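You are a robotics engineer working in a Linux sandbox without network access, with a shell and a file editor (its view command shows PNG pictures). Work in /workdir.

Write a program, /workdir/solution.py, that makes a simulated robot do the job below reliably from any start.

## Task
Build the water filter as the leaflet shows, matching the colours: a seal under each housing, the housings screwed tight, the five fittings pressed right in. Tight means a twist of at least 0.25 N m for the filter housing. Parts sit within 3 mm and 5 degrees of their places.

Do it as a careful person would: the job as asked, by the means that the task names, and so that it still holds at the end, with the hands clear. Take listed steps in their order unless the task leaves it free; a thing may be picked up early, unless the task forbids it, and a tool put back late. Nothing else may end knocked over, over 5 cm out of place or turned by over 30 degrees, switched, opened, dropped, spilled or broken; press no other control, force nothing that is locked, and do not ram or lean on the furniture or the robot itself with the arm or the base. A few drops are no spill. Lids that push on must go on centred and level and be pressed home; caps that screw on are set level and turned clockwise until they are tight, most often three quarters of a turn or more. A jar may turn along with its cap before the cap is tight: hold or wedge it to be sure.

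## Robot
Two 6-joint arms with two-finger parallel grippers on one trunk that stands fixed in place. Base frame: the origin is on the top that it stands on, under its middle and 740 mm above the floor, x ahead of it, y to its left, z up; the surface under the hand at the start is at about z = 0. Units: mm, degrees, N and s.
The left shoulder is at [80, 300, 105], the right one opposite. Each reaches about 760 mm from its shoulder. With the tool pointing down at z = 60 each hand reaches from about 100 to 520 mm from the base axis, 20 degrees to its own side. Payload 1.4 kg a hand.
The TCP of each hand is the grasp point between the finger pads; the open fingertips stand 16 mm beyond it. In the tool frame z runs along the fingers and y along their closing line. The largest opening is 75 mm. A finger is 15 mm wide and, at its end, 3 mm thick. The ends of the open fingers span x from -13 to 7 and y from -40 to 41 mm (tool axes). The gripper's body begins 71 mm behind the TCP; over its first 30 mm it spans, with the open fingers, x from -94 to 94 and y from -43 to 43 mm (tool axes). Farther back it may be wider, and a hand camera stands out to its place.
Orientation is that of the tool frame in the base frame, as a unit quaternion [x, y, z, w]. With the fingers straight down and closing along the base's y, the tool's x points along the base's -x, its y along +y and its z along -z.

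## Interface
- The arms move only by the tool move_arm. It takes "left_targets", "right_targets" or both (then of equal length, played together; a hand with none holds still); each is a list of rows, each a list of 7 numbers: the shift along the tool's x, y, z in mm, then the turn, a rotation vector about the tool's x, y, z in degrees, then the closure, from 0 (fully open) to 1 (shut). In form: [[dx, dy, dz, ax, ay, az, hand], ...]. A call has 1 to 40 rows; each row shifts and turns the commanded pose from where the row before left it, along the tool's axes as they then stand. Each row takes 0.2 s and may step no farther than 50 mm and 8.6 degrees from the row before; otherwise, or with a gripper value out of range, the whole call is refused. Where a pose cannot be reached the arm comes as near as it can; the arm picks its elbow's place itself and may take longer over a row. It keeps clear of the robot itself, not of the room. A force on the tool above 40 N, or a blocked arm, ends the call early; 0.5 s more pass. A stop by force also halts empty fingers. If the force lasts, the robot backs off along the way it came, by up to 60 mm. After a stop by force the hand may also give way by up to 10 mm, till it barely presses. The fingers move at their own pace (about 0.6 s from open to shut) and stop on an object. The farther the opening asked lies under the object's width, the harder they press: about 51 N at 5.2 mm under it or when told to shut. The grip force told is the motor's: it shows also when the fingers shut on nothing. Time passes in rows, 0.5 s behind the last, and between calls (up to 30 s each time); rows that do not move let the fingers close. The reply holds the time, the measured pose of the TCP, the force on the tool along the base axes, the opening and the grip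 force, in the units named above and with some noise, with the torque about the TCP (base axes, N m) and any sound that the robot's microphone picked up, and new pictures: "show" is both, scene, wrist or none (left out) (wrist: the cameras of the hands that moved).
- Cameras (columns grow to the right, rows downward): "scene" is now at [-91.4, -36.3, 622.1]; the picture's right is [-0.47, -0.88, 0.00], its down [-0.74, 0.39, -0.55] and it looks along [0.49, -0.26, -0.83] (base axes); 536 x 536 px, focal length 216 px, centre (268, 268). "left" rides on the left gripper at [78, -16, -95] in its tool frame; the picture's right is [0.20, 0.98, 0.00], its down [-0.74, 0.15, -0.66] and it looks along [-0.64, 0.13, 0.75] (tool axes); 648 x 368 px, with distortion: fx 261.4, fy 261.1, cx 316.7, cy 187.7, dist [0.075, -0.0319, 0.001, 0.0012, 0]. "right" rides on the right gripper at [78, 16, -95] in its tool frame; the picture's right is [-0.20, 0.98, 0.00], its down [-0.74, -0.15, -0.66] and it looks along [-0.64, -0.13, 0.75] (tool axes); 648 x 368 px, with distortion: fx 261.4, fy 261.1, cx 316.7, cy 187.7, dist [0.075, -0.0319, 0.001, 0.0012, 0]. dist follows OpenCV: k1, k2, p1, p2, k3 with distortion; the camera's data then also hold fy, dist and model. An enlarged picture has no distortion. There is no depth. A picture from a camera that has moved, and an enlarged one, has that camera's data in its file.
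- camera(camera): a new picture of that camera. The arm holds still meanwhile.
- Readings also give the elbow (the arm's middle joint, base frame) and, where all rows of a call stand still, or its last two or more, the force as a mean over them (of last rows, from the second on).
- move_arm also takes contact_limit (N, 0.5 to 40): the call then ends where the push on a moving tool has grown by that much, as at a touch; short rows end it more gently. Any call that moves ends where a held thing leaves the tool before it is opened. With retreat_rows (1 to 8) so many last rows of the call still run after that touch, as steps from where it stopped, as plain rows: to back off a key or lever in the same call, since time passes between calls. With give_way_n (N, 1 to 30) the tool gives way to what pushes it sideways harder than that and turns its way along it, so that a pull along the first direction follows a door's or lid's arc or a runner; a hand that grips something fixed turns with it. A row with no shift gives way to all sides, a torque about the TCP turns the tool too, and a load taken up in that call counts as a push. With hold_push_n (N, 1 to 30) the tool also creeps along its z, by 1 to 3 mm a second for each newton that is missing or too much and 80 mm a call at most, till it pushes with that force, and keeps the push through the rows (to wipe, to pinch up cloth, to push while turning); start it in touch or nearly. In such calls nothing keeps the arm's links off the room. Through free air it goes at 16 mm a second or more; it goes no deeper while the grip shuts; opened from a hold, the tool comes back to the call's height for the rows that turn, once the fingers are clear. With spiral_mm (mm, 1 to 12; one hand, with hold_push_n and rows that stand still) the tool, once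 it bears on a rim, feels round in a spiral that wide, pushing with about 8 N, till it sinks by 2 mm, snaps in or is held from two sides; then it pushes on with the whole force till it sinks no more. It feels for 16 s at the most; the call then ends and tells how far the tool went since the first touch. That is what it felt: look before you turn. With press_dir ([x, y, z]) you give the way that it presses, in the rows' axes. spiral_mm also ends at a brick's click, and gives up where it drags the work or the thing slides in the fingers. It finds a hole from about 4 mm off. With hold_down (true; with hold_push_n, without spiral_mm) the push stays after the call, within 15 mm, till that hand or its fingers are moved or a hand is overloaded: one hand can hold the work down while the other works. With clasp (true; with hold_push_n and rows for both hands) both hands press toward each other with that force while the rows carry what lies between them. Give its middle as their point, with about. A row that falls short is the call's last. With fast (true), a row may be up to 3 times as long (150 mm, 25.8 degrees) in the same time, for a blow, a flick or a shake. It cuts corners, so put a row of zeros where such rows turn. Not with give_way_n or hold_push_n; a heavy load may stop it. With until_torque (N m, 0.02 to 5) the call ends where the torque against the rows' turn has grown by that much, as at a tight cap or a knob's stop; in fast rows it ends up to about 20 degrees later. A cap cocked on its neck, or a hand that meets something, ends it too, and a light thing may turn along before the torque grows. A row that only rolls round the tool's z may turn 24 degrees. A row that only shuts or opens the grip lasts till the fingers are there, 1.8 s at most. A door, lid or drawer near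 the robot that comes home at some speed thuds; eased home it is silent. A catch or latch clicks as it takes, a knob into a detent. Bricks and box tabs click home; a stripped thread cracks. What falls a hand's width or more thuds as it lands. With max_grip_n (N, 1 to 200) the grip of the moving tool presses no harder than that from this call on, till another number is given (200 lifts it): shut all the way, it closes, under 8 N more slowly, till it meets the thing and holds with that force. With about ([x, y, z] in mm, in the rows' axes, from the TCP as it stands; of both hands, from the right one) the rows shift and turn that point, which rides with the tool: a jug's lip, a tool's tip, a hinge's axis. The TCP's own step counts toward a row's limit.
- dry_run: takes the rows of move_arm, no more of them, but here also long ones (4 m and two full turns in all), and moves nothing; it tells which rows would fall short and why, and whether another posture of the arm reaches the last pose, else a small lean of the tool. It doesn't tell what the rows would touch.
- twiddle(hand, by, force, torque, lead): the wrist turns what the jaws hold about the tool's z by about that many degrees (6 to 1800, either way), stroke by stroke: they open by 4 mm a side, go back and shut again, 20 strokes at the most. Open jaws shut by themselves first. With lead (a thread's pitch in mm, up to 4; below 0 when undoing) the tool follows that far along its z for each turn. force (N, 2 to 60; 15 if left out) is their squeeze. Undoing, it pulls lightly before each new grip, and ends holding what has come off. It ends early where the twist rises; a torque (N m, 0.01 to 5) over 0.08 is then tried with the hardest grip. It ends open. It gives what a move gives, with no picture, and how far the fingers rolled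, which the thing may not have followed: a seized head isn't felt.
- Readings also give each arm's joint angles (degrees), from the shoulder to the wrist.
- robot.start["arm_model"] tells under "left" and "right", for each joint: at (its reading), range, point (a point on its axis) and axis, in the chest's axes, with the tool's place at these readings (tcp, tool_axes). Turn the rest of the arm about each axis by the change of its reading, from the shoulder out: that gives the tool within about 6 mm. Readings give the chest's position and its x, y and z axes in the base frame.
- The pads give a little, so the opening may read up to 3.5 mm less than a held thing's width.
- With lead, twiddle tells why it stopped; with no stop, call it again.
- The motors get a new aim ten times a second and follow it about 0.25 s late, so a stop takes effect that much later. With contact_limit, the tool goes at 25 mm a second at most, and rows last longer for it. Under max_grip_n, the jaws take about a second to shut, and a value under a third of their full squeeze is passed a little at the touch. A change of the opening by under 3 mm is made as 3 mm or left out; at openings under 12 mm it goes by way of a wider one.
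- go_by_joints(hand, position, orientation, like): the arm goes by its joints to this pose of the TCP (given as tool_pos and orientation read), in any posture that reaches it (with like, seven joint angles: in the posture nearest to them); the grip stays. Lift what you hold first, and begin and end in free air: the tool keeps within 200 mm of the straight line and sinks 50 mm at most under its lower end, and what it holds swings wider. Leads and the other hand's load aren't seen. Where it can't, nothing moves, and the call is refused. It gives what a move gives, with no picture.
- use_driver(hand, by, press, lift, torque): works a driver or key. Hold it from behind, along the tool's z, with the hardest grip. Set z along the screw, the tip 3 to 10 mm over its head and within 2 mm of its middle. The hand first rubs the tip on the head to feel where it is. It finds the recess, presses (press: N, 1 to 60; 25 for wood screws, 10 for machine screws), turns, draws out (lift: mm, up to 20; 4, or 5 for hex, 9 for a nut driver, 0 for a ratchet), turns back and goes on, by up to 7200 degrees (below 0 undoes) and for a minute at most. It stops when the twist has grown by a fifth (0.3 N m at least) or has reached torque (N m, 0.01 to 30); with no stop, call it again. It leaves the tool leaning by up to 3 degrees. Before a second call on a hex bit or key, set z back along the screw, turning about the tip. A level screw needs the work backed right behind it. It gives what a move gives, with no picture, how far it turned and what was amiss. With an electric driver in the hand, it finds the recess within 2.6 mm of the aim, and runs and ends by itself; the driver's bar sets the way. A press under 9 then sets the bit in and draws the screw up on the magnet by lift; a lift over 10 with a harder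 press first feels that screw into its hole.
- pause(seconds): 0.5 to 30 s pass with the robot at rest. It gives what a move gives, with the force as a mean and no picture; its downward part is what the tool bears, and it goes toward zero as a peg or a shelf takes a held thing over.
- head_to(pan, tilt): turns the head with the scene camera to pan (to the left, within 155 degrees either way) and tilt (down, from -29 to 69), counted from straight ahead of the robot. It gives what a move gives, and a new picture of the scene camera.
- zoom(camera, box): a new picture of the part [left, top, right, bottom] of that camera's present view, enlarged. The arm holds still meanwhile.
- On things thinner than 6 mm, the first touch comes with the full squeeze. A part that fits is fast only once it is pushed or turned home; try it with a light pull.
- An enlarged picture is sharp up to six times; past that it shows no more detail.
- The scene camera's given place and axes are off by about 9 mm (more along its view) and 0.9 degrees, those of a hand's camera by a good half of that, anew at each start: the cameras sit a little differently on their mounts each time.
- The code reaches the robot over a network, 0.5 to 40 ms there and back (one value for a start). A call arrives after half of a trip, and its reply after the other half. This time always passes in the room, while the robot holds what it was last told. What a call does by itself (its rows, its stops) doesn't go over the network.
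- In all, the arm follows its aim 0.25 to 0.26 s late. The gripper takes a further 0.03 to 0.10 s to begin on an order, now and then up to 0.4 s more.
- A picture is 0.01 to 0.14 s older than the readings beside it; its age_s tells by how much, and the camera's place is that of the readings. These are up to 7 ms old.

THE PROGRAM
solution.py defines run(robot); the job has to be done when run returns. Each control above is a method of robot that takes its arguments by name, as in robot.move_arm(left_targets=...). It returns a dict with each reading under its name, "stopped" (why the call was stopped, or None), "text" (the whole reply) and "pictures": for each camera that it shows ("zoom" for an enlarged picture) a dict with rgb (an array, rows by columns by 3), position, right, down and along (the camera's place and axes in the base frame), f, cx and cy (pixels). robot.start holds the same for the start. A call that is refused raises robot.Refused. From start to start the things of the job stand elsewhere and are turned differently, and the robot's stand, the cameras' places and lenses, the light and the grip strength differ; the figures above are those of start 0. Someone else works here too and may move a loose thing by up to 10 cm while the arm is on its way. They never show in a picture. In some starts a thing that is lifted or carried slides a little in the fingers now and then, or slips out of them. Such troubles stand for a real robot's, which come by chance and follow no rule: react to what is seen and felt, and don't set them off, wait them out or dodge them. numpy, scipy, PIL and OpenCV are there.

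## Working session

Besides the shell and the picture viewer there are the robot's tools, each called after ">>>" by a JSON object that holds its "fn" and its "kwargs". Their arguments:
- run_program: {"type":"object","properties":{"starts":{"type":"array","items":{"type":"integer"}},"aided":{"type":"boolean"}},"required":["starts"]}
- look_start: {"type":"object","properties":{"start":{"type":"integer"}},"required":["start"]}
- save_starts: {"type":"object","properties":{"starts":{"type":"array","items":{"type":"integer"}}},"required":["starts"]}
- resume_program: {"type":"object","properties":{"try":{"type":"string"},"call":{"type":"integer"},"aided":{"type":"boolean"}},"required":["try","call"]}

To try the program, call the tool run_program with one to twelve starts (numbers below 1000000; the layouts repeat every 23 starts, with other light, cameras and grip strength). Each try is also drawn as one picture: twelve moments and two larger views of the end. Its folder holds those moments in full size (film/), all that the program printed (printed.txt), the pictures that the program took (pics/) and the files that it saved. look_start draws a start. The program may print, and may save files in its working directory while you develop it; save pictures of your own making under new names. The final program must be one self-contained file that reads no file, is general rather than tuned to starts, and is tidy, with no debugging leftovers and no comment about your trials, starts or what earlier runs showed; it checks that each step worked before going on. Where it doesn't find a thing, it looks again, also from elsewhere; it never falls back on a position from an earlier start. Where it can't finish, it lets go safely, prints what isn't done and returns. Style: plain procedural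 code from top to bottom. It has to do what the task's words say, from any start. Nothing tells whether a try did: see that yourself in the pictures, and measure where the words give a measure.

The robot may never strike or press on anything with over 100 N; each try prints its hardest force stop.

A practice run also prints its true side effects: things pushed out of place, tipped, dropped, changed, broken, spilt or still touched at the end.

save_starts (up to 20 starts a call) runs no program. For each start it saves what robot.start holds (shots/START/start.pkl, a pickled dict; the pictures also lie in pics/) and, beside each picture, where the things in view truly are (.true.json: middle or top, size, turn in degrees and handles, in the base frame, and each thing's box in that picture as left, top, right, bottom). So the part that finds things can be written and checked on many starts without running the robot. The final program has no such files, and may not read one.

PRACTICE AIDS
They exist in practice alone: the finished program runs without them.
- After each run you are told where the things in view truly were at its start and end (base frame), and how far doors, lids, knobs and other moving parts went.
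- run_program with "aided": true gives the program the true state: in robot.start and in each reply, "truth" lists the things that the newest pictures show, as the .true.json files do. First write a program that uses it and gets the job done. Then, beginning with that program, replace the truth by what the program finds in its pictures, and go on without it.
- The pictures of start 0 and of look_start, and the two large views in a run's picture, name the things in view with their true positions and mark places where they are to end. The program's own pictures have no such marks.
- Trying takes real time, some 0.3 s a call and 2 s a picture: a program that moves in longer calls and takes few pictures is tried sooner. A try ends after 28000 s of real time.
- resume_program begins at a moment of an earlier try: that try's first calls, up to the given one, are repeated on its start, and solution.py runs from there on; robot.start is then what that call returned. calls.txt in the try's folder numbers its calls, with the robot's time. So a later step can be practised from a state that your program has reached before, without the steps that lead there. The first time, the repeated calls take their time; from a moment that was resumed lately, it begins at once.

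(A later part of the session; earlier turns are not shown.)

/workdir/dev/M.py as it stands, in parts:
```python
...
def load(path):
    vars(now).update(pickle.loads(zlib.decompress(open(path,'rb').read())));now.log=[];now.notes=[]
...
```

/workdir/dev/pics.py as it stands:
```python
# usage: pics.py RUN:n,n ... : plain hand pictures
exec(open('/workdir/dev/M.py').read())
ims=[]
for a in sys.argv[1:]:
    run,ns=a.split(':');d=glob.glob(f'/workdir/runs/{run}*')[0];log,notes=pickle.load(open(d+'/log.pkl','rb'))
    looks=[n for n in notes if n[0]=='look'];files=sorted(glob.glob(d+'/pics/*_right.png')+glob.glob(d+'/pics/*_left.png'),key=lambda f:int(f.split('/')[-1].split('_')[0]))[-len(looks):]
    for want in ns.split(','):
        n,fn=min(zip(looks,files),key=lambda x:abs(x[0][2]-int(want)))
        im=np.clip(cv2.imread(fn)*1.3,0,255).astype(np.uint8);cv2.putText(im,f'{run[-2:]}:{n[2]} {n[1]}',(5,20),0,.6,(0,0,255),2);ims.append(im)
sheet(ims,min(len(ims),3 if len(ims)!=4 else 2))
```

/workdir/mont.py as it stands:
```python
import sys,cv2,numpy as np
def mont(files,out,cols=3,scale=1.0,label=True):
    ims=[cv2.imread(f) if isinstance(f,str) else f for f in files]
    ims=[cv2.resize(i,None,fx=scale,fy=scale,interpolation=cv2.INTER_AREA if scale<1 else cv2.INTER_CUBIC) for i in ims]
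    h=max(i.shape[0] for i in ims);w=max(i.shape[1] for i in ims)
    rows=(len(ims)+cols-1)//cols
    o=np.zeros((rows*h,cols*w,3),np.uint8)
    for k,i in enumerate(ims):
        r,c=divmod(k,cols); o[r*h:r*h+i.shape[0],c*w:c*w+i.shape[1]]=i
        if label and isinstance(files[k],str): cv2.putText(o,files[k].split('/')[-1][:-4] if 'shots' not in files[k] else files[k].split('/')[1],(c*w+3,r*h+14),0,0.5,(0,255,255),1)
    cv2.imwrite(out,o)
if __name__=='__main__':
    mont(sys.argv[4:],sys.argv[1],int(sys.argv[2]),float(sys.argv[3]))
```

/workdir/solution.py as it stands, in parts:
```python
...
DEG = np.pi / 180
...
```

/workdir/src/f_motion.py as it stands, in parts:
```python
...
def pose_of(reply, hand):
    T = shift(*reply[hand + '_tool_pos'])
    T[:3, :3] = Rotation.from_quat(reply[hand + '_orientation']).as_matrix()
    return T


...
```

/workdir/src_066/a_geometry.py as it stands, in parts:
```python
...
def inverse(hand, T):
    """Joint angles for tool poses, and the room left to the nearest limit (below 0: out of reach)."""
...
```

```bash
cd /workdir && cat > /tmp/l.py <<'E'
exec(open('/workdir/dev/M.py').read())
log,notes=pickle.load(open('/workdir/runs/066_start109/log.pkl','rb'))
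for i in range(769,800):
    n,a,r=log[i]
    rows=a.get('right_targets') or a.get('left_targets')
    print(i+1,n,'L' if 'left_targets' in a else '',len(rows) if rows else '',r.get('time_s'),r.get('right_tool_pos'),r.get('right_ft_force'),r.get('right_wrist_torque'),r.get('right_opening'),np.round(inverse('right',pose_of(r,'right'))[0]/DEG) if 'right_tool_pos' in r else '',r.get('right_elbow'))
E
python /tmp/l.py; ls runs/066_start109/pics | grep png | sort -n | awk -F_ '$1>790 && $1<860' | tr '\n' ' '; python dev/pics.py 066_start109:780,782,792,795,797,801
```

```text
770 move_arm  1 1724.5 [184.1, -398.9, 195.0] [0.9, -0.9, 1.2] [-0.08, 0.02, 0.01] 33.1 [-48. -38.  25.  75.   4.  20.] [-35.1, -192.8, 313.0]
771 move_arm  12 1727.5 [217.9, -446.7, 231.3] [1.8, 1.3, -0.1] [0.03, 0.08, -0.04] 33.1 [-50. -25.  12.  75.  17. -33.] [-0.1, -230.1, 343.9]
772 move_arm  3 1728.6 [218.6, -447.3, 233.1] [0.8, -0.7, 0.9] [-0.02, 0.03, -0.01] 33.1 [-50. -25.  11.  75.  17. -34.] [0.1, -228.9, 342.9]
773 camera   None None None None None  None
774 move_arm  20 1733.3 [236.2, -451.7, 176.9] [0.6, -1.8, 0.8] [0.04, 0.0, 0.07] 33.1 [-46. -27.  26.  60.  14. -29.] [-11.0, -227.0, 338.9]
775 move_arm  1 1734.5 [236.1, -451.8, 177.0] [0.5, -3.7, 2.9] [0.12, 0.12, 0.13] 8.7 [-46. -27.  27.  60.  14. -29.] [-11.0, -227.0, 338.9]
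776 move_arm  40 1743.0 [194.3, -475.2, 173.7] [-2.3, -1.3, 1.2] [0.04, -0.01, 0.2] 8.7 [-42. -24.  24.  70. -26.  54.] [-4.0, -242.9, 347.0]
777 move_arm  1 1743.7 [194.2, -475.2, 173.7] [-2.1, -0.9, -0.5] [-0.02, 0.04, 0.19] 8.7 [-42. -24.  24.  70. -26.  54.] [-4.0, -242.9, 347.0]
778 move_arm  1 1744.6 [192.9, -474.3, 171.7] [-1.7, 1.5, -3.0] [-0.04, -0.04, 0.0] 33.6 [-42. -23.  23.  71. -26.  55.] [-2.2, -244.1, 347.9]
779 move_arm  12 1747.6 [190.1, -465.6, 221.2] [0.2, -1.9, -1.7] [0.0, -0.06, 0.05] 33.6 [-34. -26.  16.  79. -35.  61.] [-18.9, -247.1, 343.0]
780 camera   None None None None None  None
781 move_arm  10 1750.9 [191.8, -396.9, 182.9] [1.3, -0.5, 0.9] [-0.02, -0.01, 0.0] 33.6 [-42. -38.  28.  75.  -6.  48.] [-46.0, -204.0, 312.9]
782 camera   None None None None None  None
783 move_arm  1 1753.2 [191.9, -396.7, 182.7] [1.0, -1.0, 1.6] [-0.03, -0.03, -0.03] 41.5 [-42. -38.  28.  75.  -5.  48.] [-46.0, -204.0, 312.9]
784 move_arm  21 1758.7 [146.7, -467.0, 122.3] [0.0, 0.0, 0.1] [0.0, 0.03, 0.05] 41.5 [-92.  -4.  28.  81.  22.  48.] [59.9, -301.9, 368.1]
785 move_arm  2 1759.7 [146.6, -467.6, 121.3] [0.0, -2.5, 0.8] [0.09, -0.02, 0.02] 41.5 [-93.  -4.  28.  81.  23.  47.] [59.9, -303.1, 367.9]
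786 camera   None None None None None  None
787 move_arm  26 1765.6 [187.5, -448.0, 66.2] [-2.2, -2.7, 0.7] [0.07, -0.13, -0.04] 41.5 [-81.  -3.  41.  65.  25.  53.] [61.1, -308.1, 369.1]
788 move_arm  1 1766.5 [186.8, -446.9, 65.8] [-3.5, -3.6, 2.2] [0.06, -0.12, 0.01] 18.6 [-81.  -3.  41.  65.  25.  53.] [61.1, -308.1, 369.1]
789 move_arm  27 1772.4 [183.8, -446.1, 70.2] [-3.9, -1.9, 3.4] [-0.01, 0.04, 0.14] 18.6 [-88. -20.  53.  58.  29.  75.] [56.9, -229.9, 352.9]
790 move_arm  1 1773.3 [184.0, -446.1, 70.1] [-0.8, -0.9, 1.5] [0.0, 0.04, 0.05] 42.6 [-87. -20.  53.  58.  29.  76.] [56.9, -229.9, 352.9]
791 move_arm  14 1776.7 [138.2, -419.9, 88.0] [4.3, 4.6, -15.5] [0.27, 0.0, 0.01] 42.3 [-100.  -21.   48.   75.   21.   64.] [72.9, -224.1, 350.9]
792 camera   None None None None None  None
793 move_arm  38 1787.6 [304.9, -292.6, 538.8] [0.2, -0.1, -1.5] [0.05, 0.08, -0.01] 42.6 [  2. -29. -22.  46.  -0.  -2.] [-47.0, -304.1, 335.9]
794 move_arm L 24 1793.0 [304.6, -292.6, 539.3] [-0.7, -0.9, -1.9] [0.03, 0.06, 0.05] 42.6 [  2. -29. -22.  46.  -0.  -2.] [-47.0, -304.1, 335.9]
795 camera   None None None None None  None
796 move_arm L 9 1797.1 [304.4, -292.8, 539.5] [0.3, -0.1, -0.9] [0.05, 0.03, 0.02] 42.6 [  2. -29. -22.  46.  -0.  -2.] [-47.0, -304.1, 335.9]
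797 camera   None None None None None  None
798 move_arm L 7 1801.0 [304.2, -292.8, 539.8] [-0.5, -1.6, -1.4] [0.06, 0.03, 0.04] 42.6 [  2. -29. -22.  46.  -0.  -2.] [-47.0, -304.1, 335.9]
799 go_by_joints   1801.7 [304.2, -292.8, 539.8] [0.0, -1.3, -1.1] [0.02, 0.01, 0.04] 42.6 [  2. -29. -22.  46.  -0.  -2.] [-47.0, -304.1, 335.9]
800 move_arm L 5 1803.2 [304.1, -292.8, 539.9] [-0.3, -0.6, -1.5] [0.05, 0.01, 0.02] 42.6 [  2. -29. -22.  46.  -0.  -2.] [-47.0, -304.1, 335.9]
791_right.png 797_right.png 798_right.png 800_right.png 802_right.png 806_right.png 813_right.png 815_right.png 816_right.png 820_right.png 828_right.png 830_right.png 834_right.png 840_right.png 843_left.png 845_left.png 849_left.png 850_left.png 852_left.png 854_left.png 856_left.png 857_left.png 859_left.png 
```

View /tmp/a.png

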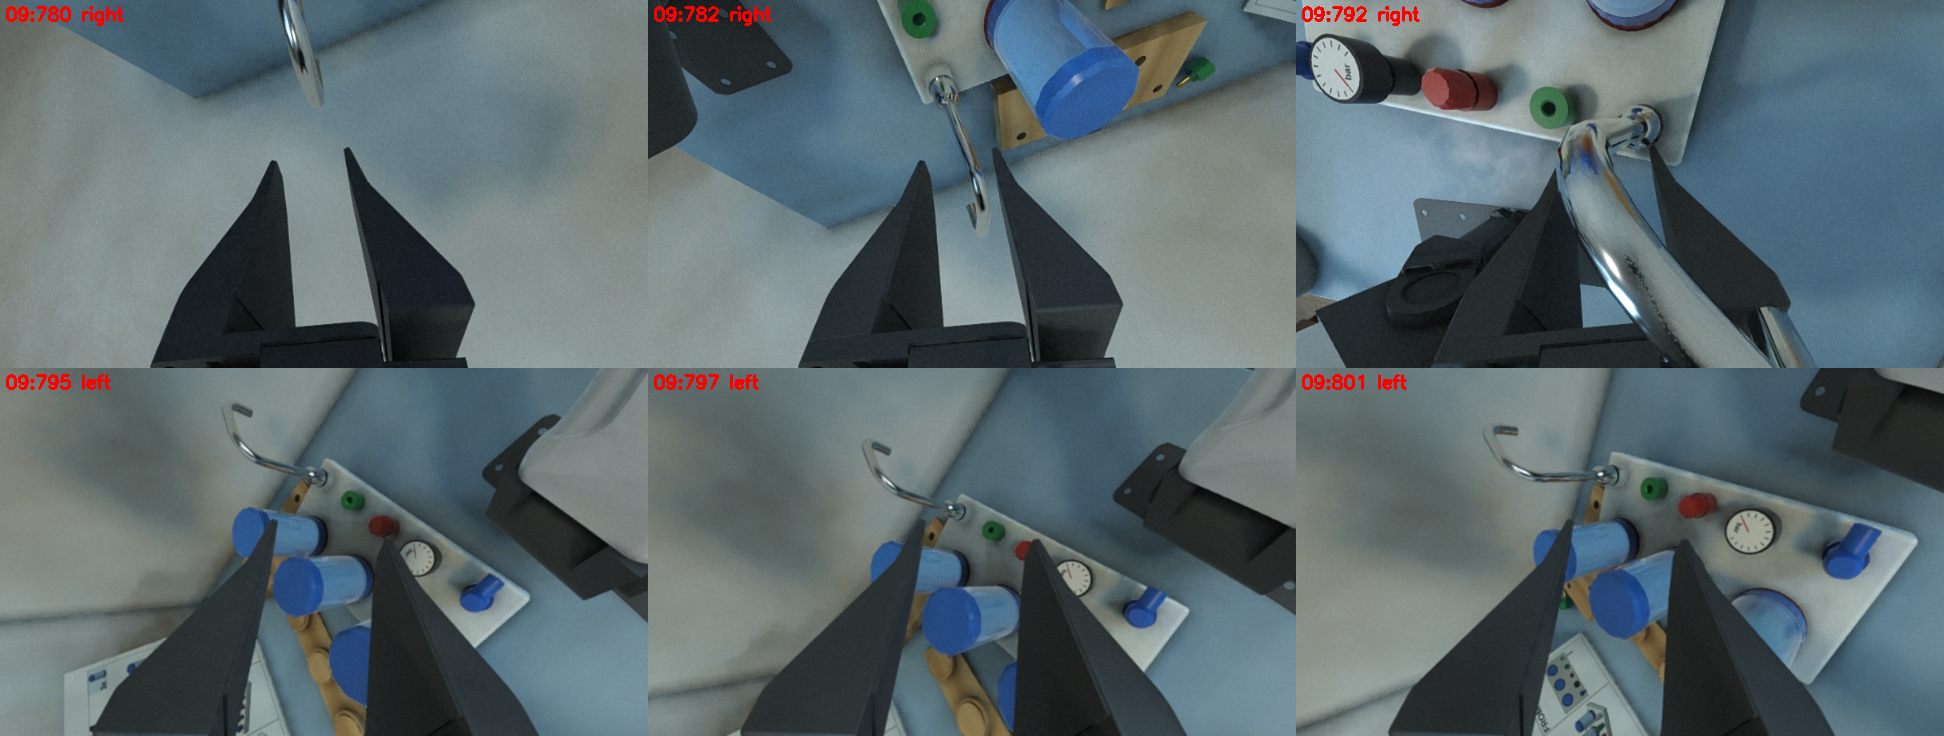

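```bash
cd /workdir && wc -l src/*.py && cat src/l_mounting.py
```

```text
   160 src/a_geometry.py
   205 src/b_shapes.py
   248 src/c_vision.py
    95 src/d_body.py
   141 src/e_paths.py
   221 src/f_motion.py
   251 src/g_survey.py
    99 src/h_calibrate.py
   282 src/i_grasps.py
   246 src/j_search.py
   173 src/k_handling.py
   299 src/l_mounting.py
    72 src/z_run.py
  2492 total


# ---------------------------------------------------------------- mounting things on the base

TIGHT = .34  # N m of twist beyond that of free turning
MISSES = np.mgrid[-5.6:5.7:.35, -5.6:5.7:.35, :1].reshape(3, -1).T  # where an opening may be, from where it appears to be
TURNING = dict(GRASPS, housing=np.array([
    SimpleNamespace(tool=G, width=width, opening=opening, cost=cost, back=np.zeros(3)) for height in (97, 88, 76)
    for G, width, opening, cost in across(56, (height,), (0,), spare=14, leans=range(-60, 61, 15), cost=(97 - height) / 20)]))
TURNING['spout'] = np.r_[  # by its neck, else by its body; the upright pipe slips in the fingers
    all_grasps('spout', [(shift(0, -36, 0) @ G, *rest)
                         for G, *rest in across(9.4, (131,), (2,), (90, 270), 0, 24, range(-60, 61, 10))]),
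    [SimpleNamespace(**dict(vars(grasp), cost=grasp.cost + (15 if grasp.width < 10 else 2))) for grasp in GRASPS['spout']]]
PUSHING = dict(GRASPS, **{kind: np.r_[GRASPS[kind], [  # also with the shut fingertips on its top, leaning on their edge
    SimpleNamespace(tool=G @ shift(6 * np.sign(lean), 0, 0), width=0, opening=0, cost=2, back=np.array([0, 0, -20]))
    for lean in range(-20, 21, 10) for G, *_ in across(0, (top + 1,), (16,), range(0, 360, step), leans=(lean,))]]
    for kind, top, step in (('elbow', 41, 30), ('gauge', 37, 360), ('bung', 32, 360), ('knob', 38, 360))})


def seat_for(kind, colour):
    """A thing's place on the base, with heights counted from there.

    turned counts a housing's steps of ten degrees, pokes tells of each push on a fitting whether it was with the fingertips,
    and shoves counts the pushes that had all the force there is.
    It is brought in at rise, meets the rim unless it is centred to within play, is in once it is below inside,
    and is lowered to short with the given push.
    """
    if kind in SOCKETS:
        pose, heights, push = SOCKETS[kind][0] @ shift(0, 0, SOCKET_TOP - 15), (24, 15, 8.3 if kind == 'spout' else 11, 1.5, 1.1), 9
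    else:
        pose = NECKS[colour] @ shift(0, 0, DECK)
        heights = {'seal': (28, 15, 21.5, 13, 1.6), 'housing': (104, 15, 13.2, 10, 1.6)}.get(kind, (32, 23, 12, 0, 2.4))
        push = {'seal': 0, 'housing': 4}.get(kind, 2)
    return SimpleNamespace(kind=kind, colour=colour, pose=pose, push=push, thing=None, hand=None,
                           sits=False, snapped=False, tight=False, turned=0, pokes=[], shoves=0,
                           **dict(zip(('rise', 'rim', 'inside', 'short', 'play'), heights)))


def offset_from(hand, seat):
    """Looks at the held thing over its seat; gives the seat's place and the thing's offset from it."""
    arm, p = now.arms[hand], observe(hand)
    require(p['held'], f'the {seat.kind} has slipped out')
    require(p['base seen'] or p['base shown'] < .2, 'the base is not to be seen')
    place = (p['base'] @ seat.pose)[:3, 3]
    print('  off', len(now.log), f"base {p['base score']:.2f}", place - (now.base @ seat.pose)[:3, 3], (arm.tool @ arm.in_hand)[:3, 3] - place, (arm.tool @ arm.in_hand)[:2, 2] / DEG, arm.force)  #dbg
    return place, (arm.tool @ arm.in_hand)[:3, 3] - place


def push_home(hand, seat, tool, grasp):
    """Pushes on a fitting harder and harder, till it snaps in."""
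    arm, q, push = now.arms[hand], inverse(hand, tool)[0], 16
    seat.pokes.append(not grasp.width)
    while not seat.snapped and size(arm.force) < 35 and push < 56:
        if push > 30 and rate_pushes(hand, tool @ inv(grasp.tool), [grasp], push)[0] > 20:
            break
        drive(hand, [q], 5, press=push, still=2)
        print('  push', len(now.log), f'{push:.0f}', seat.snapped, (inv(tool) @ now.arms[hand].tool)[:3, 3], now.arms[hand].force)  #dbg
        push += min(4.5, 36.5 - size(arm.force))
    seat.shoves += size(arm.force) > 33
    drive(hand, [q], 12, press=1)


def slide(kind, before, after):
    """How far the hand has to move to make up for a change of a thing's pose in it; a round thing's spin does not count."""
    points, spins = np.array([(0, 0, 0), (0, 0, -60)]), turn(2, np.arange(-60, 61, 2) * DEG * SHAPES[kind]['round'])
    return min(size(apply(after @ spin @ inv(before), points) - points).max() for spin in spins)


def insert(hand, seat, spin):
    """Lowers the held thing into its seat, trying other spots as long as it meets the rim."""
    arm, fitting = now.arms[hand], seat.kind in SOCKETS
    odds, aim, drift, rims = (1 + (size(MISSES) / 3.5) ** 2) ** -3, np.zeros(3), np.zeros(3), []
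    catches = np.exp(-(size(MISSES[:, None] - MISSES) / seat.play) ** 4)

    def tool_at(height):
        facing = arm.tool @ arm.in_hand if SHAPES[seat.kind]['round'] else now.base @ seat.pose @ spin
        return shift(*place + aim - drift + height * UP) @ turn(2, np.arctan2(facing[1, 0], facing[0, 0])) @ inv(arm.in_hand)

    planned = arm.in_hand
    place, off = offset_from(hand, seat)
    require(slide(seat.kind, planned, arm.in_hand) < 9, f'the {seat.kind} has slid in the fingers')
    if seat.kind == 'housing':
        pinpoint(hand, tool_at(seat.rise), tool_at(seat.rise - 12), arm.in_hand[:3, 3], 2)
        drive(hand, line(hand, tool_at(78)), 8, still=2)
        require(short_of(hand, tool_at(78)) < 10, 'the housing has caught on the cartridge')
    for _ in range(14 if fitting else 4 if seat.kind == 'seal' else 7):
        drive(hand, line(hand, tool_at(seat.rim + 8)), 10, still=2)
        place, off = offset_from(hand, seat)
        pinpoint(hand, tool_at(seat.rim + 4), tool_at(seat.rim - 6), arm.in_hand[:3, 3], seat.play * .6)
        path = line(hand, tool_at(seat.short - 1))
        drive(hand, [*path, path[-1]], 5, press=[0] * len(path) + [seat.push], still=2)
        place, off = offset_from(hand, seat)
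        sunk = off[2] < seat.inside and not (fitting and rims and (place + off)[2] > np.median(rims) - 3.5)
        if seat.snapped or sunk and size(off[:2]) < (2 if seat.kind == 'seal' else 5):
            break
        require(off[2] < seat.rim + 7, f'something is in the way of the {seat.kind}')
        rims.append((place + off)[2])
        drive(hand, line(hand, tool_at(seat.rim + 3)), 10)
        ray = place + off - (arm.tool @ arm.eye)[:3, 3]
        for spot, weight in ((off, .75), (aim, .4)):
            odds *= 1 - weight * np.exp(-(size(MISSES - spot * [1, 1, 0]) / seat.play) ** 4)
        odds *= np.exp(-(size(MISSES + ray * [1, 1, 0] * np.clip(seat.rim - off[2], -2, 2) / ray[2]) / 4) ** 2)
        aim, drift = MISSES[(catches @ odds).argmax()], np.clip(drift + .35 * (off - aim) * [1, 1, 0], -4, 4)
        print('  MISS', len(now.log), 'next', aim, drift)  #dbg
    else:
        require(seat.kind == 'seal', f'the {seat.kind} does not go in')
    aim, drift = np.zeros((2, 3)) if fitting else (aim, drift)
    if fitting and rate_pushes(hand, arm.tool @ arm.in_hand, [present_grasp(hand)])[0] < 8:
        push_home(hand, seat, tool_at(0), present_grasp(hand))
    elif seat.push:
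        drive(hand, line(hand, tool_at(off[2] + 1))[-1:], 12)


def measure(seat):
    """The seated thing's pose from its seat, as the hand's camera shows it from here or else from nearby; None if it is not seen."""
    thing, play = seat.thing, .3 if seat.kind in SOCKETS else 1
    facing, found = levelled(inv(now.base) @ thing.pose)[:3, :3], None
    for view in range(4):
        if view:
            seat.hand = stand_off(seat.hand, thing)
        p = observe(seat.hand, thing)
        T = p['base'] @ seat.pose
        T[:3, :3] = T[:3, :3] @ facing
        yaws = [0] if SHAPES[thing.kind]['round'] else range(-40 - 40 * view, 41 + 40 * view, 10)
        guesses = [raised(T, height) @ turn(2, yaw * DEG) for height in (0, 6, 12) for yaw in yaws]
        fits = [settle(thing.kind, S, p, [4, 2.5, 1.5, 1], (play, play, 4, 1, 1, 20)) for S in guesses]
        if thing.kind == 'seal':
            fits += [(score - .1, S) for score, S in hung_seals(p, p['base'] @ NECKS[seat.colour])]
        score, S = best_first(fits)[0]
        now.notes.append(('fit', len(now.log), thing.kind, inv(p['pose']) @ S, score))  #dbg
        print('  measured', len(now.log), f"{score:.2f} base {p['base score']:.2f}", untwist(inv(p['base'] @ seat.pose) @ S) * [1, 1, 1, 57, 57, 57], tells_turn(thing, p['pose']))  #dbg
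        if score > .45 and p['base seen']:
            found = inv(p['base'] @ seat.pose) @ S
            thing.pose = now.base @ seat.pose @ shift(0, 0, found[2, 3]) @ turn(2, untwist(levelled(found))[5])
            if tells_turn(thing, p['pose']):
                break
    return found


def holder():
    return next((hand for hand, arm in now.arms.items() if arm.held), None)


def still_outside(hand, seat):
    """Whether the hand still holds the thing and has not got it into its seat."""
    arm, p = now.arms[hand], observe(hand)
    off = (arm.tool @ arm.in_hand - p['base'] @ seat.pose)[:3, 3]
    return p['held'] and not seat.snapped and (off[2] > seat.inside or size(off[:2]) > 8)


def bring(seat):
    """Brings a thing to its seat, by way of the table where it has to be gripped anew, and lets go of it there."""
    for _ in range(5):
        plan = None if holder() else fetch(seat.kind, seat)
        hand = holder()
        arm = now.arms[hand]
        cost = rate_seats(hand, arm.held, seat, [present_grasp(hand)])[:, 0]
        if arm.doubts < 2 and cost.min() < (40 if plan is None or plan.place is None else 2):
            break
        lay_down(hand, seat)
    require(arm.held, f'the {seat.kind} cannot be brought to its place')
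    spin = SPINS[cost.argmin()]
    print('SEAT', len(now.log), seat.kind, f'{cost.min():.1f}', cost.argmin() * 15)  #dbg
    checkpoint('held ' + seat.kind)  #dbg
    arm.doubts += 1
    travel(hand, inverse(hand, raised(now.base @ seat.pose @ spin, seat.rise + 4) @ inv(arm.in_hand))[0])
    if arm.opening < arm.width - 3:
        check_hold(hand)
    if not attempt(insert, hand, seat, spin) and still_outside(hand, seat):
        arm.held.trouble[hand] += 1.5
        drive(hand, line(hand, raised(arm.tool, max(5, seat.rise + seat.pose[2, 3] - (arm.tool @ arm.in_hand)[2, 3]))), 10)
        require(False, f'the {seat.kind} has to be brought in anew')
    arm.held.seat, seat.thing, seat.hand = seat, arm.held, hand
    let_go(hand)


def unseat(seat, complaint):
    """Takes a thing that turns out not to be in its seat for a loose one again."""
    thing = seat.thing
    thing.seat = seat.thing = None
    seat.sits, seat.turned, seat.pokes, seat.shoves = False, 0, [], 0
    relocate(seat.hand, thing)
    require(False, complaint)


def mount(seat):
    """Puts a thing in its seat and checks how it sits."""
    if not seat.thing:
        bring(seat)
    found = measure(seat)
    height = found[2, 3] if found is not None else 0 if seat.kind in SOCKETS else np.inf
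    if not seat.snapped and height > {'housing': 13.3, 'spout': 11}.get(seat.kind, 13 if seat.kind in SOCKETS else 3):
        unseat(seat, f'the {seat.kind} does not sit right')
    seat.sits = True
    checkpoint('mounted ' + seat.kind)  #dbg


def plan_stroke(thing, angles):
    """The hand and grasp that can best turn a seated thing, and through which of the angles."""
    grasps, best = TURNING[thing.kind], (np.inf,)
    for hand in hands():
        cost = rate_holds(hand, thing, thing.pose @ turn(2, angles), grasps, 0)
        for first in range(36 if thing.kind == 'housing' else 1):
            total = (np.maximum.accumulate(cost[first:])[1:] / 2 + [grasp.cost for grasp in grasps] + thing.trouble[hand]
                     + 2.5 * angles[-1] / (angles[first + 1:, None] - angles[first]))
            last, g = np.unravel_index(total.argmin(), total.shape)
            best = min(best, (total.min(), hand, grasps[g], angles[first:first + last + 2]), key=lambda plan: plan[0])
    require(len(best) > 1, f'the {thing.kind} cannot be turned')
    print('STROKE', len(now.log), f'{best[0]:.1f}', best[1], inv(best[2].tool)[:3, 2], inv(best[2].tool)[:3, 3], best[3][[0, -1]] / DEG)  #dbg
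    return best[1:]


def close_in(hand, thing, grasp, angles):
    """Brings the open fingers round a seated thing; gives the postures that turn it through the angles."""
    tools = thing.pose @ turn(2, angles) @ grasp.tool
    path = np.array(way_out(hand, inverse(hand, tools[0])[0], hand_balls(hand, grasp.opening), obstacles(hand)))
    was = now.base @ thing.seat.pose
    travel(hand, path[-1], grasp.opening)
    drive(hand, path[-1:], 8)
    correction = shift(*(observe(hand)['base'] @ thing.seat.pose - was)[:3, 3])
    require(size(correction[:3, 3]) < 9, 'the base has moved')
    drive(hand, inverse(hand, correction @ forward(hand, path[::-1]))[0], 9, still=2)
    return inverse(hand, correction @ tools)[0]


def tighten(seat):
    """Screws a housing down, stroke by stroke, till the twist rises, and checks that it has come down."""
    thing = seat.thing
    hand, grasp, angles = plan_stroke(thing, -10 * DEG * np.arange(61))
    arm, stroke, seat.hand = now.arms[hand], close_in(hand, thing, grasp, angles), hand
    felt, squeeze, limit, at = [.06] * 3, 26, seat.turned + 200, 0
    while felt[-1] < np.median(felt) + TIGHT and seat.turned < limit:
        if at == 0:
            grip(hand, 0, squeeze)
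            require(abs(arm.opening - grasp.width) < 6, 'the fingers missed the housing')
        some = stroke[at + 1:at + (4 if seat.turned < 75 else 2)]
        drive(hand, some, 15, press=squeeze / 6, max_grip_n=squeeze)
        at, seat.turned = at + len(some), seat.turned + len(some)
        felt.append(arm.torque[2])
        print('  turn', len(now.log), seat.turned, (inv(forward(hand, some[-1])) @ arm.tool)[:3, 3], arm.force, (arm.torque * 100).round(), arm.opening)  #dbg
        if felt[-1] > np.median(felt) + TIGHT / 2:
            squeeze = min(squeeze + 10, 56)
        if at == len(stroke) - 1 and felt[-1] < np.median(felt) + TIGHT:
            drive(hand, some[-1:], 15, still=0)
            grip(hand, grasp.opening)
            drive(hand, stroke[::-1], 28, still=2)
            at = 0
    drive(hand, stroke[at:at + 1], 15, still=0)
    grip(hand, grasp.opening)
    withdraw(hand)
    found = measure(seat)
    require(seat.turned < limit and (found is None or found[2, 3] < 8), 'the housing is not tight')
    seat.tight = True


def press(seat):
    """Pushes a fitting home that has not snapped into its socket yet, in a new grip or with the fingertips by turns."""
    thing, options, grasps = seat.thing, [], PUSHING[seat.kind]
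    poses, own = spun(thing.kind, thing.pose), [grasp.cost + 9 * seat.pokes.count(not grasp.width) for grasp in grasps]
    for hand in hands():
        cost = rate_holds(hand, thing, poses, grasps, 0) + rate_pushes(hand, poses, grasps) + own
        options.append((cost.min() + thing.trouble[hand], hand, *np.unravel_index(cost.argmin(), cost.shape)))
    cost, seat.hand, spin, g = min(options)
    hand, grasp = seat.hand, grasps[g]
    print('PRESS', len(now.log), f'{cost:.1f}', hand, 'poke' * (not grasp.width), inv(grasp.tool)[:3, 2], inv(grasp.tool)[:3, 3])  #dbg
    require(cost < np.inf, f'the {thing.kind} cannot be pressed')
    thing.trouble[hand] += 4
    q = close_in(hand, thing, grasp, np.array([spin * 15 * DEG]))[0]
    grip(hand, 0, 55)
    missed = grasp.width and now.arms[hand].opening < 3
    if not missed:
        push_home(hand, seat, raised(forward(hand, q), (now.base @ seat.pose - thing.pose)[2, 3]), grasp)
    grip(hand, grasp.opening)
    withdraw(hand)
    found = measure(seat)
    if found is None and not seat.snapped and (missed or len(seat.pokes) > 2):
        unseat(seat, f'the {thing.kind} is not in its socket')
    require(seat.snapped or seat.shoves > 3 and found is not None and found[2, 3] < 1.5, f'the {thing.kind} is not pressed home')
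    seat.snapped = True


def align(seat):
    """Turns a fitting in its socket till it points as the leaflet shows."""
    thing, angle = seat.thing, np.inf
    for _ in range(9):
        found = measure(seat)
        require(found is not None, f'the {thing.kind} is not to be seen')
        before, angle = angle, -untwist(found)[5]
        if abs(angle) < 2.2 * DEG:
            return
        require(abs(angle) < 10 * DEG or abs(angle - before) > 3 * DEG, f'the {thing.kind} has not turned')
        seat.hand, grasp, angles = plan_stroke(thing, np.linspace(0, angle, 2 + int(abs(angle) / (10 * DEG))))
        stroke = close_in(seat.hand, thing, grasp, angles)
        grip(seat.hand, 0)
        drive(seat.hand, stroke, 8, press=1, still=2)
        thing.pose = thing.pose @ turn(2, angles[-1])
        grip(seat.hand, grasp.opening)
        withdraw(seat.hand)
    require(False, f'the {thing.kind} does not point the right way')
```

```bash
cd /workdir && cat src/f_motion.py src/e_paths.py
```

```text
# ---------------------------------------------------------------- moving the soft arms

FRICTION = np.radians([.3, .6, .5, .65, .45, .4])  # how far each joint stays behind its aim
STIFFNESS = np.array([80, 80, 80, 10, 10, 10.])  # N m for each radian
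# How the true joints differ from their readings: offset, bending under load and play; then the camera's own error.
MODEL = np.r_[np.zeros(6), np.radians([0, .06, .08, .45, .7, .7, -.1, -.05, 0, 0, -.04, -.04]), np.zeros(6)]
MODEL_SPREAD = np.r_[np.radians([2] * 6 + [.01, .08, .1, .3, .3, .4] + [.08] * 6), 3, 3, 3, np.radians([.4] * 3)]


def pose_of(reply, hand):
    T = shift(*reply[hand + '_tool_pos'])
    T[:3, :3] = Rotation.from_quat(reply[hand + '_orientation']).as_matrix()
    return T


def misreading(hand, q, way, model):
    return model[..., :6] + model[..., 6:12] * gravity_load(hand, q) + model[..., 12:18] * way


def spring(hand, q, point):
    """How far each joint's aim has to lie beyond q for each newton of downward push at a point."""
    return -jacobian(hand, q, point)[..., 2] / STIFFNESS


def take_readings(reply):
    for hand, arm in now.arms.items():
        if hand + '_tool_pos' in reply:
            read = inverse(hand, pose_of(reply, hand))[0]
            arm.went = np.where(abs(read - arm.read) > .2 * DEG, arm.way, arm.went)
            arm.read, arm.q = read, read + misreading(hand, read, arm.went, arm.model)
            arm.tool, arm.opening = forward(hand, arm.q), reply[hand + '_opening']
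            arm.force, arm.torque = np.array(reply[hand + '_ft_force']), np.array(reply[hand + '_wrist_torque'])


def order(name, **args):
    """Calls the robot and takes its readings; a snap that is heard belongs to the seat that is being worked on."""
    reply = getattr(now.robot, name)(**args)
    now.log.append((name, args, {k: v for k, v in reply.items() if k != 'pictures'}))  #dbg
    take_readings(reply)
    if now.seats and 'snap' in reply['text']:
        now.seats[0].snapped = True
    return reply


def wake(robot):
    vars(now).update(robot=robot, arms={}, things=[], hints=[], fields=[], seats=[], failures=[], tints={}, wall=-900, stale=False,
                     goal=('right', np.eye(4)))
    now.log, now.notes = [], []  #dbg
    for hand in SIDE:
        T = pose_of(robot.start, hand)
        pictures = robot.start['pictures']
        raw = pictures[hand] if hand in pictures else robot.camera(camera=hand)['pictures'][hand]
        q, eye = inverse(hand, T)[0], inv(T) @ camera_pose(raw)
        now.arms[hand] = SimpleNamespace(read=q, aim=q, sag=np.zeros(6), way=np.zeros(6), went=np.zeros(6), closure=0.,
                                         model=MODEL, told_eye=eye, eye=eye, held=None, in_hand=None, lost=False)
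    take_readings(robot.start)


def rows_for(hand, aims, pace):
    """Rows that take the commanded pose through the aims, about pace mm at a time, starting and ending gently."""
    fine = [now.arms[hand].aim]
    for aim in aims:
        fine += list(between(fine[-1], aim, pace))
    fine = np.array(fine)
    steps = np.unique(np.r_[np.arange(len(fine)), np.array([.35, len(fine) - 1.35])[:2 * (pace > 15)]])
    poses = forward(hand, np.stack([np.interp(steps, np.arange(len(fine)), joint) for joint in fine.T], -1))
    rows = []
    for a, b in zip(poses, poses[1:]):
        step = untwist(inv(a) @ b)
        count = int(max(size(step[:3]) / 48, size(step[3:]) / (8.3 * DEG))) + 1
        for k in range(count):
            rows.append([*step[:3] @ twist(step * k / count)[:3, :3] / count, *step[3:] / DEG / count])
    return rows


def send(hand, rows, **options):
    """Plays rows. After a stop the commanded poses are no longer known and are taken from the readings."""
    closure = now.arms[hand].closure
    for k in range(0, len(rows), 40):
        reply = order('move_arm', **{hand + '_targets': [[*map(float, row), closure] for row in rows[k:k + 40]]}, **options)
        print('STOP', len(now.log), reply['text'][-400:-150] if not reply['stopped'] else '', now.arms[hand].force, now.arms[hand].aim / DEG, (now.arms[hand].aim - now.arms[hand].read) / DEG) if reply['stopped'] or 'out of reach' in reply['text'] else 0  #dbg
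        if reply['stopped']:
            for arm in now.arms.values():
                arm.aim, arm.lost = arm.read, True
            require(False, f"the {hand} arm was {reply['stopped'].split(';')[0]}")
        if 'out of reach' in reply['text']:
            now.arms[hand].aim, now.arms[hand].lost = now.arms[hand].read, True
            resync(hand)
            require(False, f'the {hand} arm could not reach a place')


def resync(hand):
    """Gives the arm, in free air, a commanded pose that is known exactly."""
    arm = now.arms[hand]
    T = forward(hand, arm.read)
    try:
        order('go_by_joints', hand=hand, position=T[:3, 3].tolist(), orientation=Rotation.from_matrix(T[:3, :3]).as_quat().tolist())
    except now.robot.Refused:
        return
    arm.aim, arm.sag, arm.lost = inverse(hand, T)[0], np.zeros(6), False


def drive(hand, postures, pace=40, press=0, still=1, **options):
    """Takes the true arm through the postures, with its sag and friction allowed for, pushing down with press newtons."""
    arm, aims = now.arms[hand], []
    point = (0, 0, 12) if arm.held is None else arm.in_hand[:3, 3]
    for before, q, force in zip([arm.q, *postures], postures, np.broadcast_to(press, len(postures))):
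        arm.way = np.where(abs(q - before) > .12 * DEG, np.sign(q - before), arm.way)
        push = force * spring(hand, q, apply(forward(hand, q), point))
        aim = q - misreading(hand, q, arm.way, arm.model) + arm.sag + FRICTION * arm.way + push
        aims.append(np.clip(aim, LOW + DEG, HIGH - DEG))
    rows = rows_for(hand, aims, pace) + [[0] * 6] * still
    arm.aim = aims[-1]
    send(hand, rows, **options)


def short_of(hand, goal):
    return size(now.arms[hand].tool[:3, 3] - goal[:3, 3])


def learn_sag(hand, q, gain):
    """Adds what the arm is short of q to its allowance for sag; False where it is held up by something."""
    arm = now.arms[hand]
    free = short_of(hand, forward(hand, q)) < 9 and size(arm.force) < 9
    if free:
        arm.sag = np.clip(arm.sag + gain * (q - arm.q), -1.2 * DEG, 1.2 * DEG)
    return free


def pinpoint(hand, goal, onward, point, tolerance):
    """Brings a point of the tool closely to its place, with each joint last moving as it will on the way onward."""
    arm = now.arms[hand]
    q, further = inverse(hand, np.array([goal, onward]))[0]
    way = np.where(abs(further - q) > .15 * DEG, np.sign(further - q), np.where(arm.way, arm.way, 1))
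    run_up = q - way * np.radians([.8, .8, .8, 1.2, 1.2, 1.2]) - (further - q) * 6 / size(onward[:3, 3] - goal[:3, 3])
    for _ in range(4):
        drive(hand, [run_up, (run_up + q) / 2, q], 9, still=2)
        miss = size((apply(arm.tool, point) - apply(goal, point)) * [1, 1, .4])
        if not learn_sag(hand, q, .7) or miss < tolerance:
            break


def line(hand, goal):
    """The postures along a straight move of the tool."""
    start = now.arms[hand].tool
    move = untwist(inv(start) @ goal)
    count = int(max(size(move[:3]), size(move[3:]) * 200) / 6) + 1
    q, room = inverse(hand, start @ twist(np.linspace(0, 1, count + 1)[1:, None] * move))
    require(room.min() > -4 * DEG, 'a place is out of reach')
    return q


def carried(hand):
    """The balls of the hand as it is now, with points on what it holds."""
    arm = now.arms[hand]
    balls = hand_balls(hand, max(arm.opening, 75 * (1 - arm.closure)))
    if arm.held is None:
        return balls
    points = apply(arm.in_hand, SHAPES[arm.held.kind]['dots'])
    return np.r_[balls, np.c_[points, np.ones(len(points))]]


def grip(hand, opening, force=200):
    now.arms[hand].closure = float(np.clip(1 - opening / 75, 0, 1))
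    send(hand, [[0] * 6], max_grip_n=force)


def withdraw(hand):
    """Goes gently back and up till the hand is in free air."""
    arm = now.arms[hand]
    path = way_out(hand, arm.q, carried(hand), obstacles(hand))
    if len(path) > 1:
        drive(hand, path[1:], 12)
    if arm.lost:
        resync(hand)


def travel(hand, goal, opening=None):
    """Goes to a posture round all obstacles, with the other arm parked; the fingers change their opening once they are clear."""
    arm = now.arms[hand]
    if goal is not PARK:
        park(other_hand(hand))
        now.goal = hand, forward(hand, goal)
    reopen = opening is not None and abs(opening - 75 * (1 - arm.closure)) > 2
    if arm.lost or reopen:
        withdraw(hand)
    if reopen:
        grip(hand, opening)
    arm.sag = arm.sag / 2
    path = route(hand, arm.q, goal, carried(hand), obstacles(hand))
    require(path is not None, 'there is no clear way')
    drive(hand, path)
    if size((arm.q - goal) * SWEEP) > 11 and size(arm.force) < 7:
        print('  drift', len(now.log), (arm.q - goal) / DEG)  #dbg
        resync(hand)
        drive(hand, [goal], 12)
    arm.lost = short_of(hand, forward(hand, goal)) > 14
    print('  travel', len(now.log), f'{short_of(hand, forward(hand, goal)):.1f}', arm.force) if short_of(hand, forward(hand, goal)) > 7 else 0  #dbg
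    require(not arm.lost, f'the {hand} hand did not get to its place')


def park(hand):
    if size(now.arms[hand].q - PARK) > .15:
        travel(hand, PARK)


def look(hand):
    """A picture from the hand's camera, with the fingers entered as hiding what lies behind them."""
    arm = now.arms[hand]
    raw = order('camera', camera=hand)['pictures'][hand]
    p = picture(raw, hand)
    p['pose'] = arm.tool @ arm.eye
    faces = apply(inv(arm.eye), hand_faces(arm.opening))
    p['screens'].append(screen(p, faces))
    for uv in pixel(p, faces[faces[..., 2].min(1) > 5]):
        cv2.fillConvexPoly(p['known'], np.round(uv).astype(np.int32), 1)
    p['known'] &= p['label'] == COLOURS.index('black')
    now.notes.append(('look', hand, len(now.log), p['pose'], arm.eye, arm.opening, arm.held and arm.held.kind, arm.in_hand, dict(raw, rgb=0)))  #dbg
    return p


# ---------------------------------------------------------------- keeping clear

CELL = 4.
CELLS = np.stack(np.meshgrid(np.arange(-100, 800, CELL), np.arange(-900, 800, CELL), 0, indexing='ij'), -1)[:, :, 0]
SWEEP = np.array([400, 400, 350, 250, 200, 130])  # how far the hand goes for each radian of a joint
ROOMY = 26
# Ever less choosy ways: the clearance, how fast it is gained from the ends, the length of a leg and how far the legs stray.
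WAYS = [((25, 25, 115), (.12, .12, .35), 9000, .3), ((20, 20, 80), (.08, .08, .25), 300, .4), ((18, 18, 50), (.06, .06, .15), 200, .5),
        ((8, 10, 20), (.02, .02, .05), 100, .6), ((8, 10, 20), (.02, .02, .05), 50, 1), ((3, 4, 10), (0, 0, .01), 50, .6)]


def other_hand(hand):
    return 'left' if hand == 'right' else 'right'


def obstacles(hand, but=()):
    """The solids that this arm must keep off: the fixtures, the things on the table and the other, parked arm."""
    other = other_hand(hand)
    centres, radii = body_balls(other, PARK, np.r_[hand_balls(other, 75)[-len(PALM):], [(-15, 0, -25, 55)]])
    return (FIXTURES + solids_of('base', now.base) + [(shift(*c), np.array([r])) for c, r in zip(centres, radii)]
            + [solid for thing in now.things if thing.pose is not None and not any(thing is it for it in but)
               for solid in solids_of(thing.kind, thing.pose)])


def gaps(centres, radii, solids):
    """The gap from each ball to the room and the solids; gaps over ROOMY are not told apart."""
    points, r = centres.reshape(-1, 3), np.resize(radii, centres.shape[:-1]).ravel()
    x, y, z = points.T.copy()
    gap = np.minimum(y - now.wall - np.clip((150 - x) / 10, 0, 25), ROOMY + r)
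    for top, lean, field in now.fields:
        i = np.clip((x - lean * z - CELLS[0, 0, 0]) / CELL + .5, 0, field.shape[0] - 1).astype(int)
        j = np.clip((y - CELLS[0, 0, 1]) / CELL + .5, 0, field.shape[1] - 1).astype(int)
        gap = np.minimum(gap, np.sqrt(field[i, j] ** 2 + np.maximum(z - top, 0) ** 2))
    gap -= r
    low, high = (points - r[:, None]).min(0) - ROOMY, (points + r[:, None]).max(0) + ROOMY
    for T, half in solids:
        extent = abs(T[:3, :3]) @ half[[0, -2 % len(half), -1]]
        if (T[:3, 3] + extent > low).all() and (T[:3, 3] - extent < high).all():
            near = np.nonzero(abs(z - T[2, 3]) - r < extent[2] + ROOMY)[0]
            for k, along in enumerate((x, y)):
                near = near[abs(along[near] - T[k, 3]) - r[near] < extent[k] + ROOMY]
            gap[near] = np.minimum(gap[near], distance((T, half), points[near]) - r[near])
    return gap.reshape(centres.shape[:-1])


def leeway(hand, q):
    """How far postures are from those that the robot refuses because it would meet itself."""
    centres, radii = body_balls(hand, q - now.arms[hand].model[:6], GUARD * [1, SIDE[hand], 1, 1])
    own, upper = slice(len(GUARD)), slice(len(GUARD), len(GUARD) + 5)
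    apart = size(centres[..., own, None, :] - centres[..., None, upper, :]) - radii[own, None] - radii[upper]
    gap = np.min([distance(rod, centres) - radius for rod, radius in RODS], 0) - radii
    return np.minimum(apart.min((-1, -2)), np.delete(gap, upper, -1).min(-1))


def clearance(hand, q, balls, solids):
    """Three columns, for each posture: the gap at the fingertips, the gap elsewhere and the height above the table."""
    centres, radii = body_balls(hand, q, balls)
    keep = np.r_[:len(balls), len(balls) + 2:len(radii)]
    gap, tips = gaps(centres[:, keep], radii[keep], solids), np.r_[balls[:, 2] > -25, np.zeros(len(ARM) - 2, bool)]
    elsewhere = np.minimum(gap[:, ~tips].min(1), 1.5 * leeway(hand, q) - 2)
    return np.c_[gap[:, tips].min(1), elsewhere, (centres[..., 2] - radii)[:, keep].min(1)]


def between(a, b, step):
    return a + (b - a) * np.linspace(0, 1, 2 + int(size((b - a) * SWEEP) / step))[1:, None]


def way_out(hand, q, balls, solids):
    """Short steps that lead from the posture q back and up, out of a narrow place."""
    path, gap = [q], clearance(hand, q[None], balls, solids)[0, :2].min()
    while gap < ROOMY - 1 and len(path) < 9:
        here = forward(hand, path[-1])
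        poses = raised(here, RNG.uniform(0, 9, 80)) @ twist(RNG.normal([0, 0, -5, 0, 0, 0], [4, 3, 5, .015, .04, .015], (80, 6)))
        steps, room = inverse(hand, poses)
        found = clearance(hand, steps, balls, solids).min(1)
        gain = found + (poses[:, :3, 3] - here[:3, 3]) @ (UP - here[:3, 2]) / 8 + np.minimum(room, 8 * DEG) / DEG
        gain[(room < DEG) | (found < gap - 1)] = -np.inf
        if np.isinf(gain.max()):
            break
        path.append(steps[gain.argmax()])
        gap = found[gain.argmax()]
    return path


def route(hand, start, goal, balls, solids):
    """Postures that lead from start to goal, high and well clear except near the two ends; None if there is no way."""
    leaving, arriving = way_out(hand, start, balls, solids), way_out(hand, goal, balls, solids)
    ends = start, goal = np.array([leaving[-1], arriving[-1]])
    at_ends = clearance(hand, ends, balls, solids)
    for wanted, slope, stride, scatter in WAYS:
        def free(q):
            away = size((q[:, None] - ends) * SWEEP)[..., None]
            need = np.minimum(wanted, (at_ends - 2 + away * slope).min(1))
            reachable = inverse(hand, forward(hand, q))
            return ((clearance(hand, q, balls, solids) >= need).all(1) & (size(reachable[0] - q) < .01)
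                    & (reachable[1] > np.minimum(3 * DEG, away.min((1, 2)) / 2000)))

        share, lift, stray = RNG.random((3, int(900 * scatter), 1))
        nodes = start + np.clip(2.2 * share - .6, 0, 1) * (goal - start)
        nodes += lift * ((PARK - nodes) * [0, 1, 1, 1, .6, 0] + RNG.normal(0, scatter, nodes.shape) * stray)
        nodes = np.r_[ends, nodes[free(nodes)][:300]]
        lengths, checked = size((nodes[:, None] - nodes) * SWEEP), set()
        lengths += lengths ** 2 / stride + 25
        doubt = np.maximum(150 - clearance(hand, nodes, balls, solids)[:, 2], 0) / 2
        for _ in range(100):
            cost, before = dijkstra(lengths + doubt, indices=1, return_predecessors=True)
            if np.isinf(cost[0]):
                break
            chain = [0]
            while chain[-1] != 1:
                chain.append(before[chain[-1]])
            for a, b in zip(chain, chain[1:]):
                if (a, b) not in checked and not free(between(nodes[a], nodes[b], 14)).all():
                    lengths[a, b] = lengths[b, a] = np.inf
                    doubt[[a, b]] += 80
                    break
                checked.add((a, b))
            else:
                return np.array(leaving[1:] + list(nodes[chain[1:-1]]) + arriving[::-1])
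    return None


def viewpoints(hand, spot, near, far, steep, gap):
    """Postures from which the hand's camera sees a spot from above, between two distances, with a gap all round."""
    count = 6000
    around, tilt = RNG.uniform(0, 2 * np.pi, count), np.arccos(RNG.uniform(np.cos(steep), 1, count))
    camera = (shift(*spot) @ turn(2, around) @ turn(1, np.pi - tilt) @ shift(0, 0, -RNG.uniform(near, far, count))
              @ turn(2, RNG.uniform(0, 2 * np.pi, count)) @ turn(0, RNG.uniform(-.25, -.08, count)))
    q, room = inverse(hand, camera @ inv(now.arms[hand].eye))
    q = q[room > 8 * DEG][:400]
    if len(q):
        balls = carried(hand) + [0, 0, 0, max(gap - 20, 0)]
        q = q[clearance(hand, q, balls, obstacles(hand)).min(1) > min(gap, 20)]
    if len(q):
        rays = (forward(hand, q) @ now.arms[hand].eye)[:, None, :3, 3] - spot
        sights = spot + unit(rays) * np.arange(45, near, 15)[:, None]
        solids = [solid for solid in obstacles(hand) if distance(solid, np.array(spot)) > 0]
        q = q[gaps(sights, np.full(sights.shape[1], 8.), solids).min(1) > 0]
    return q
```

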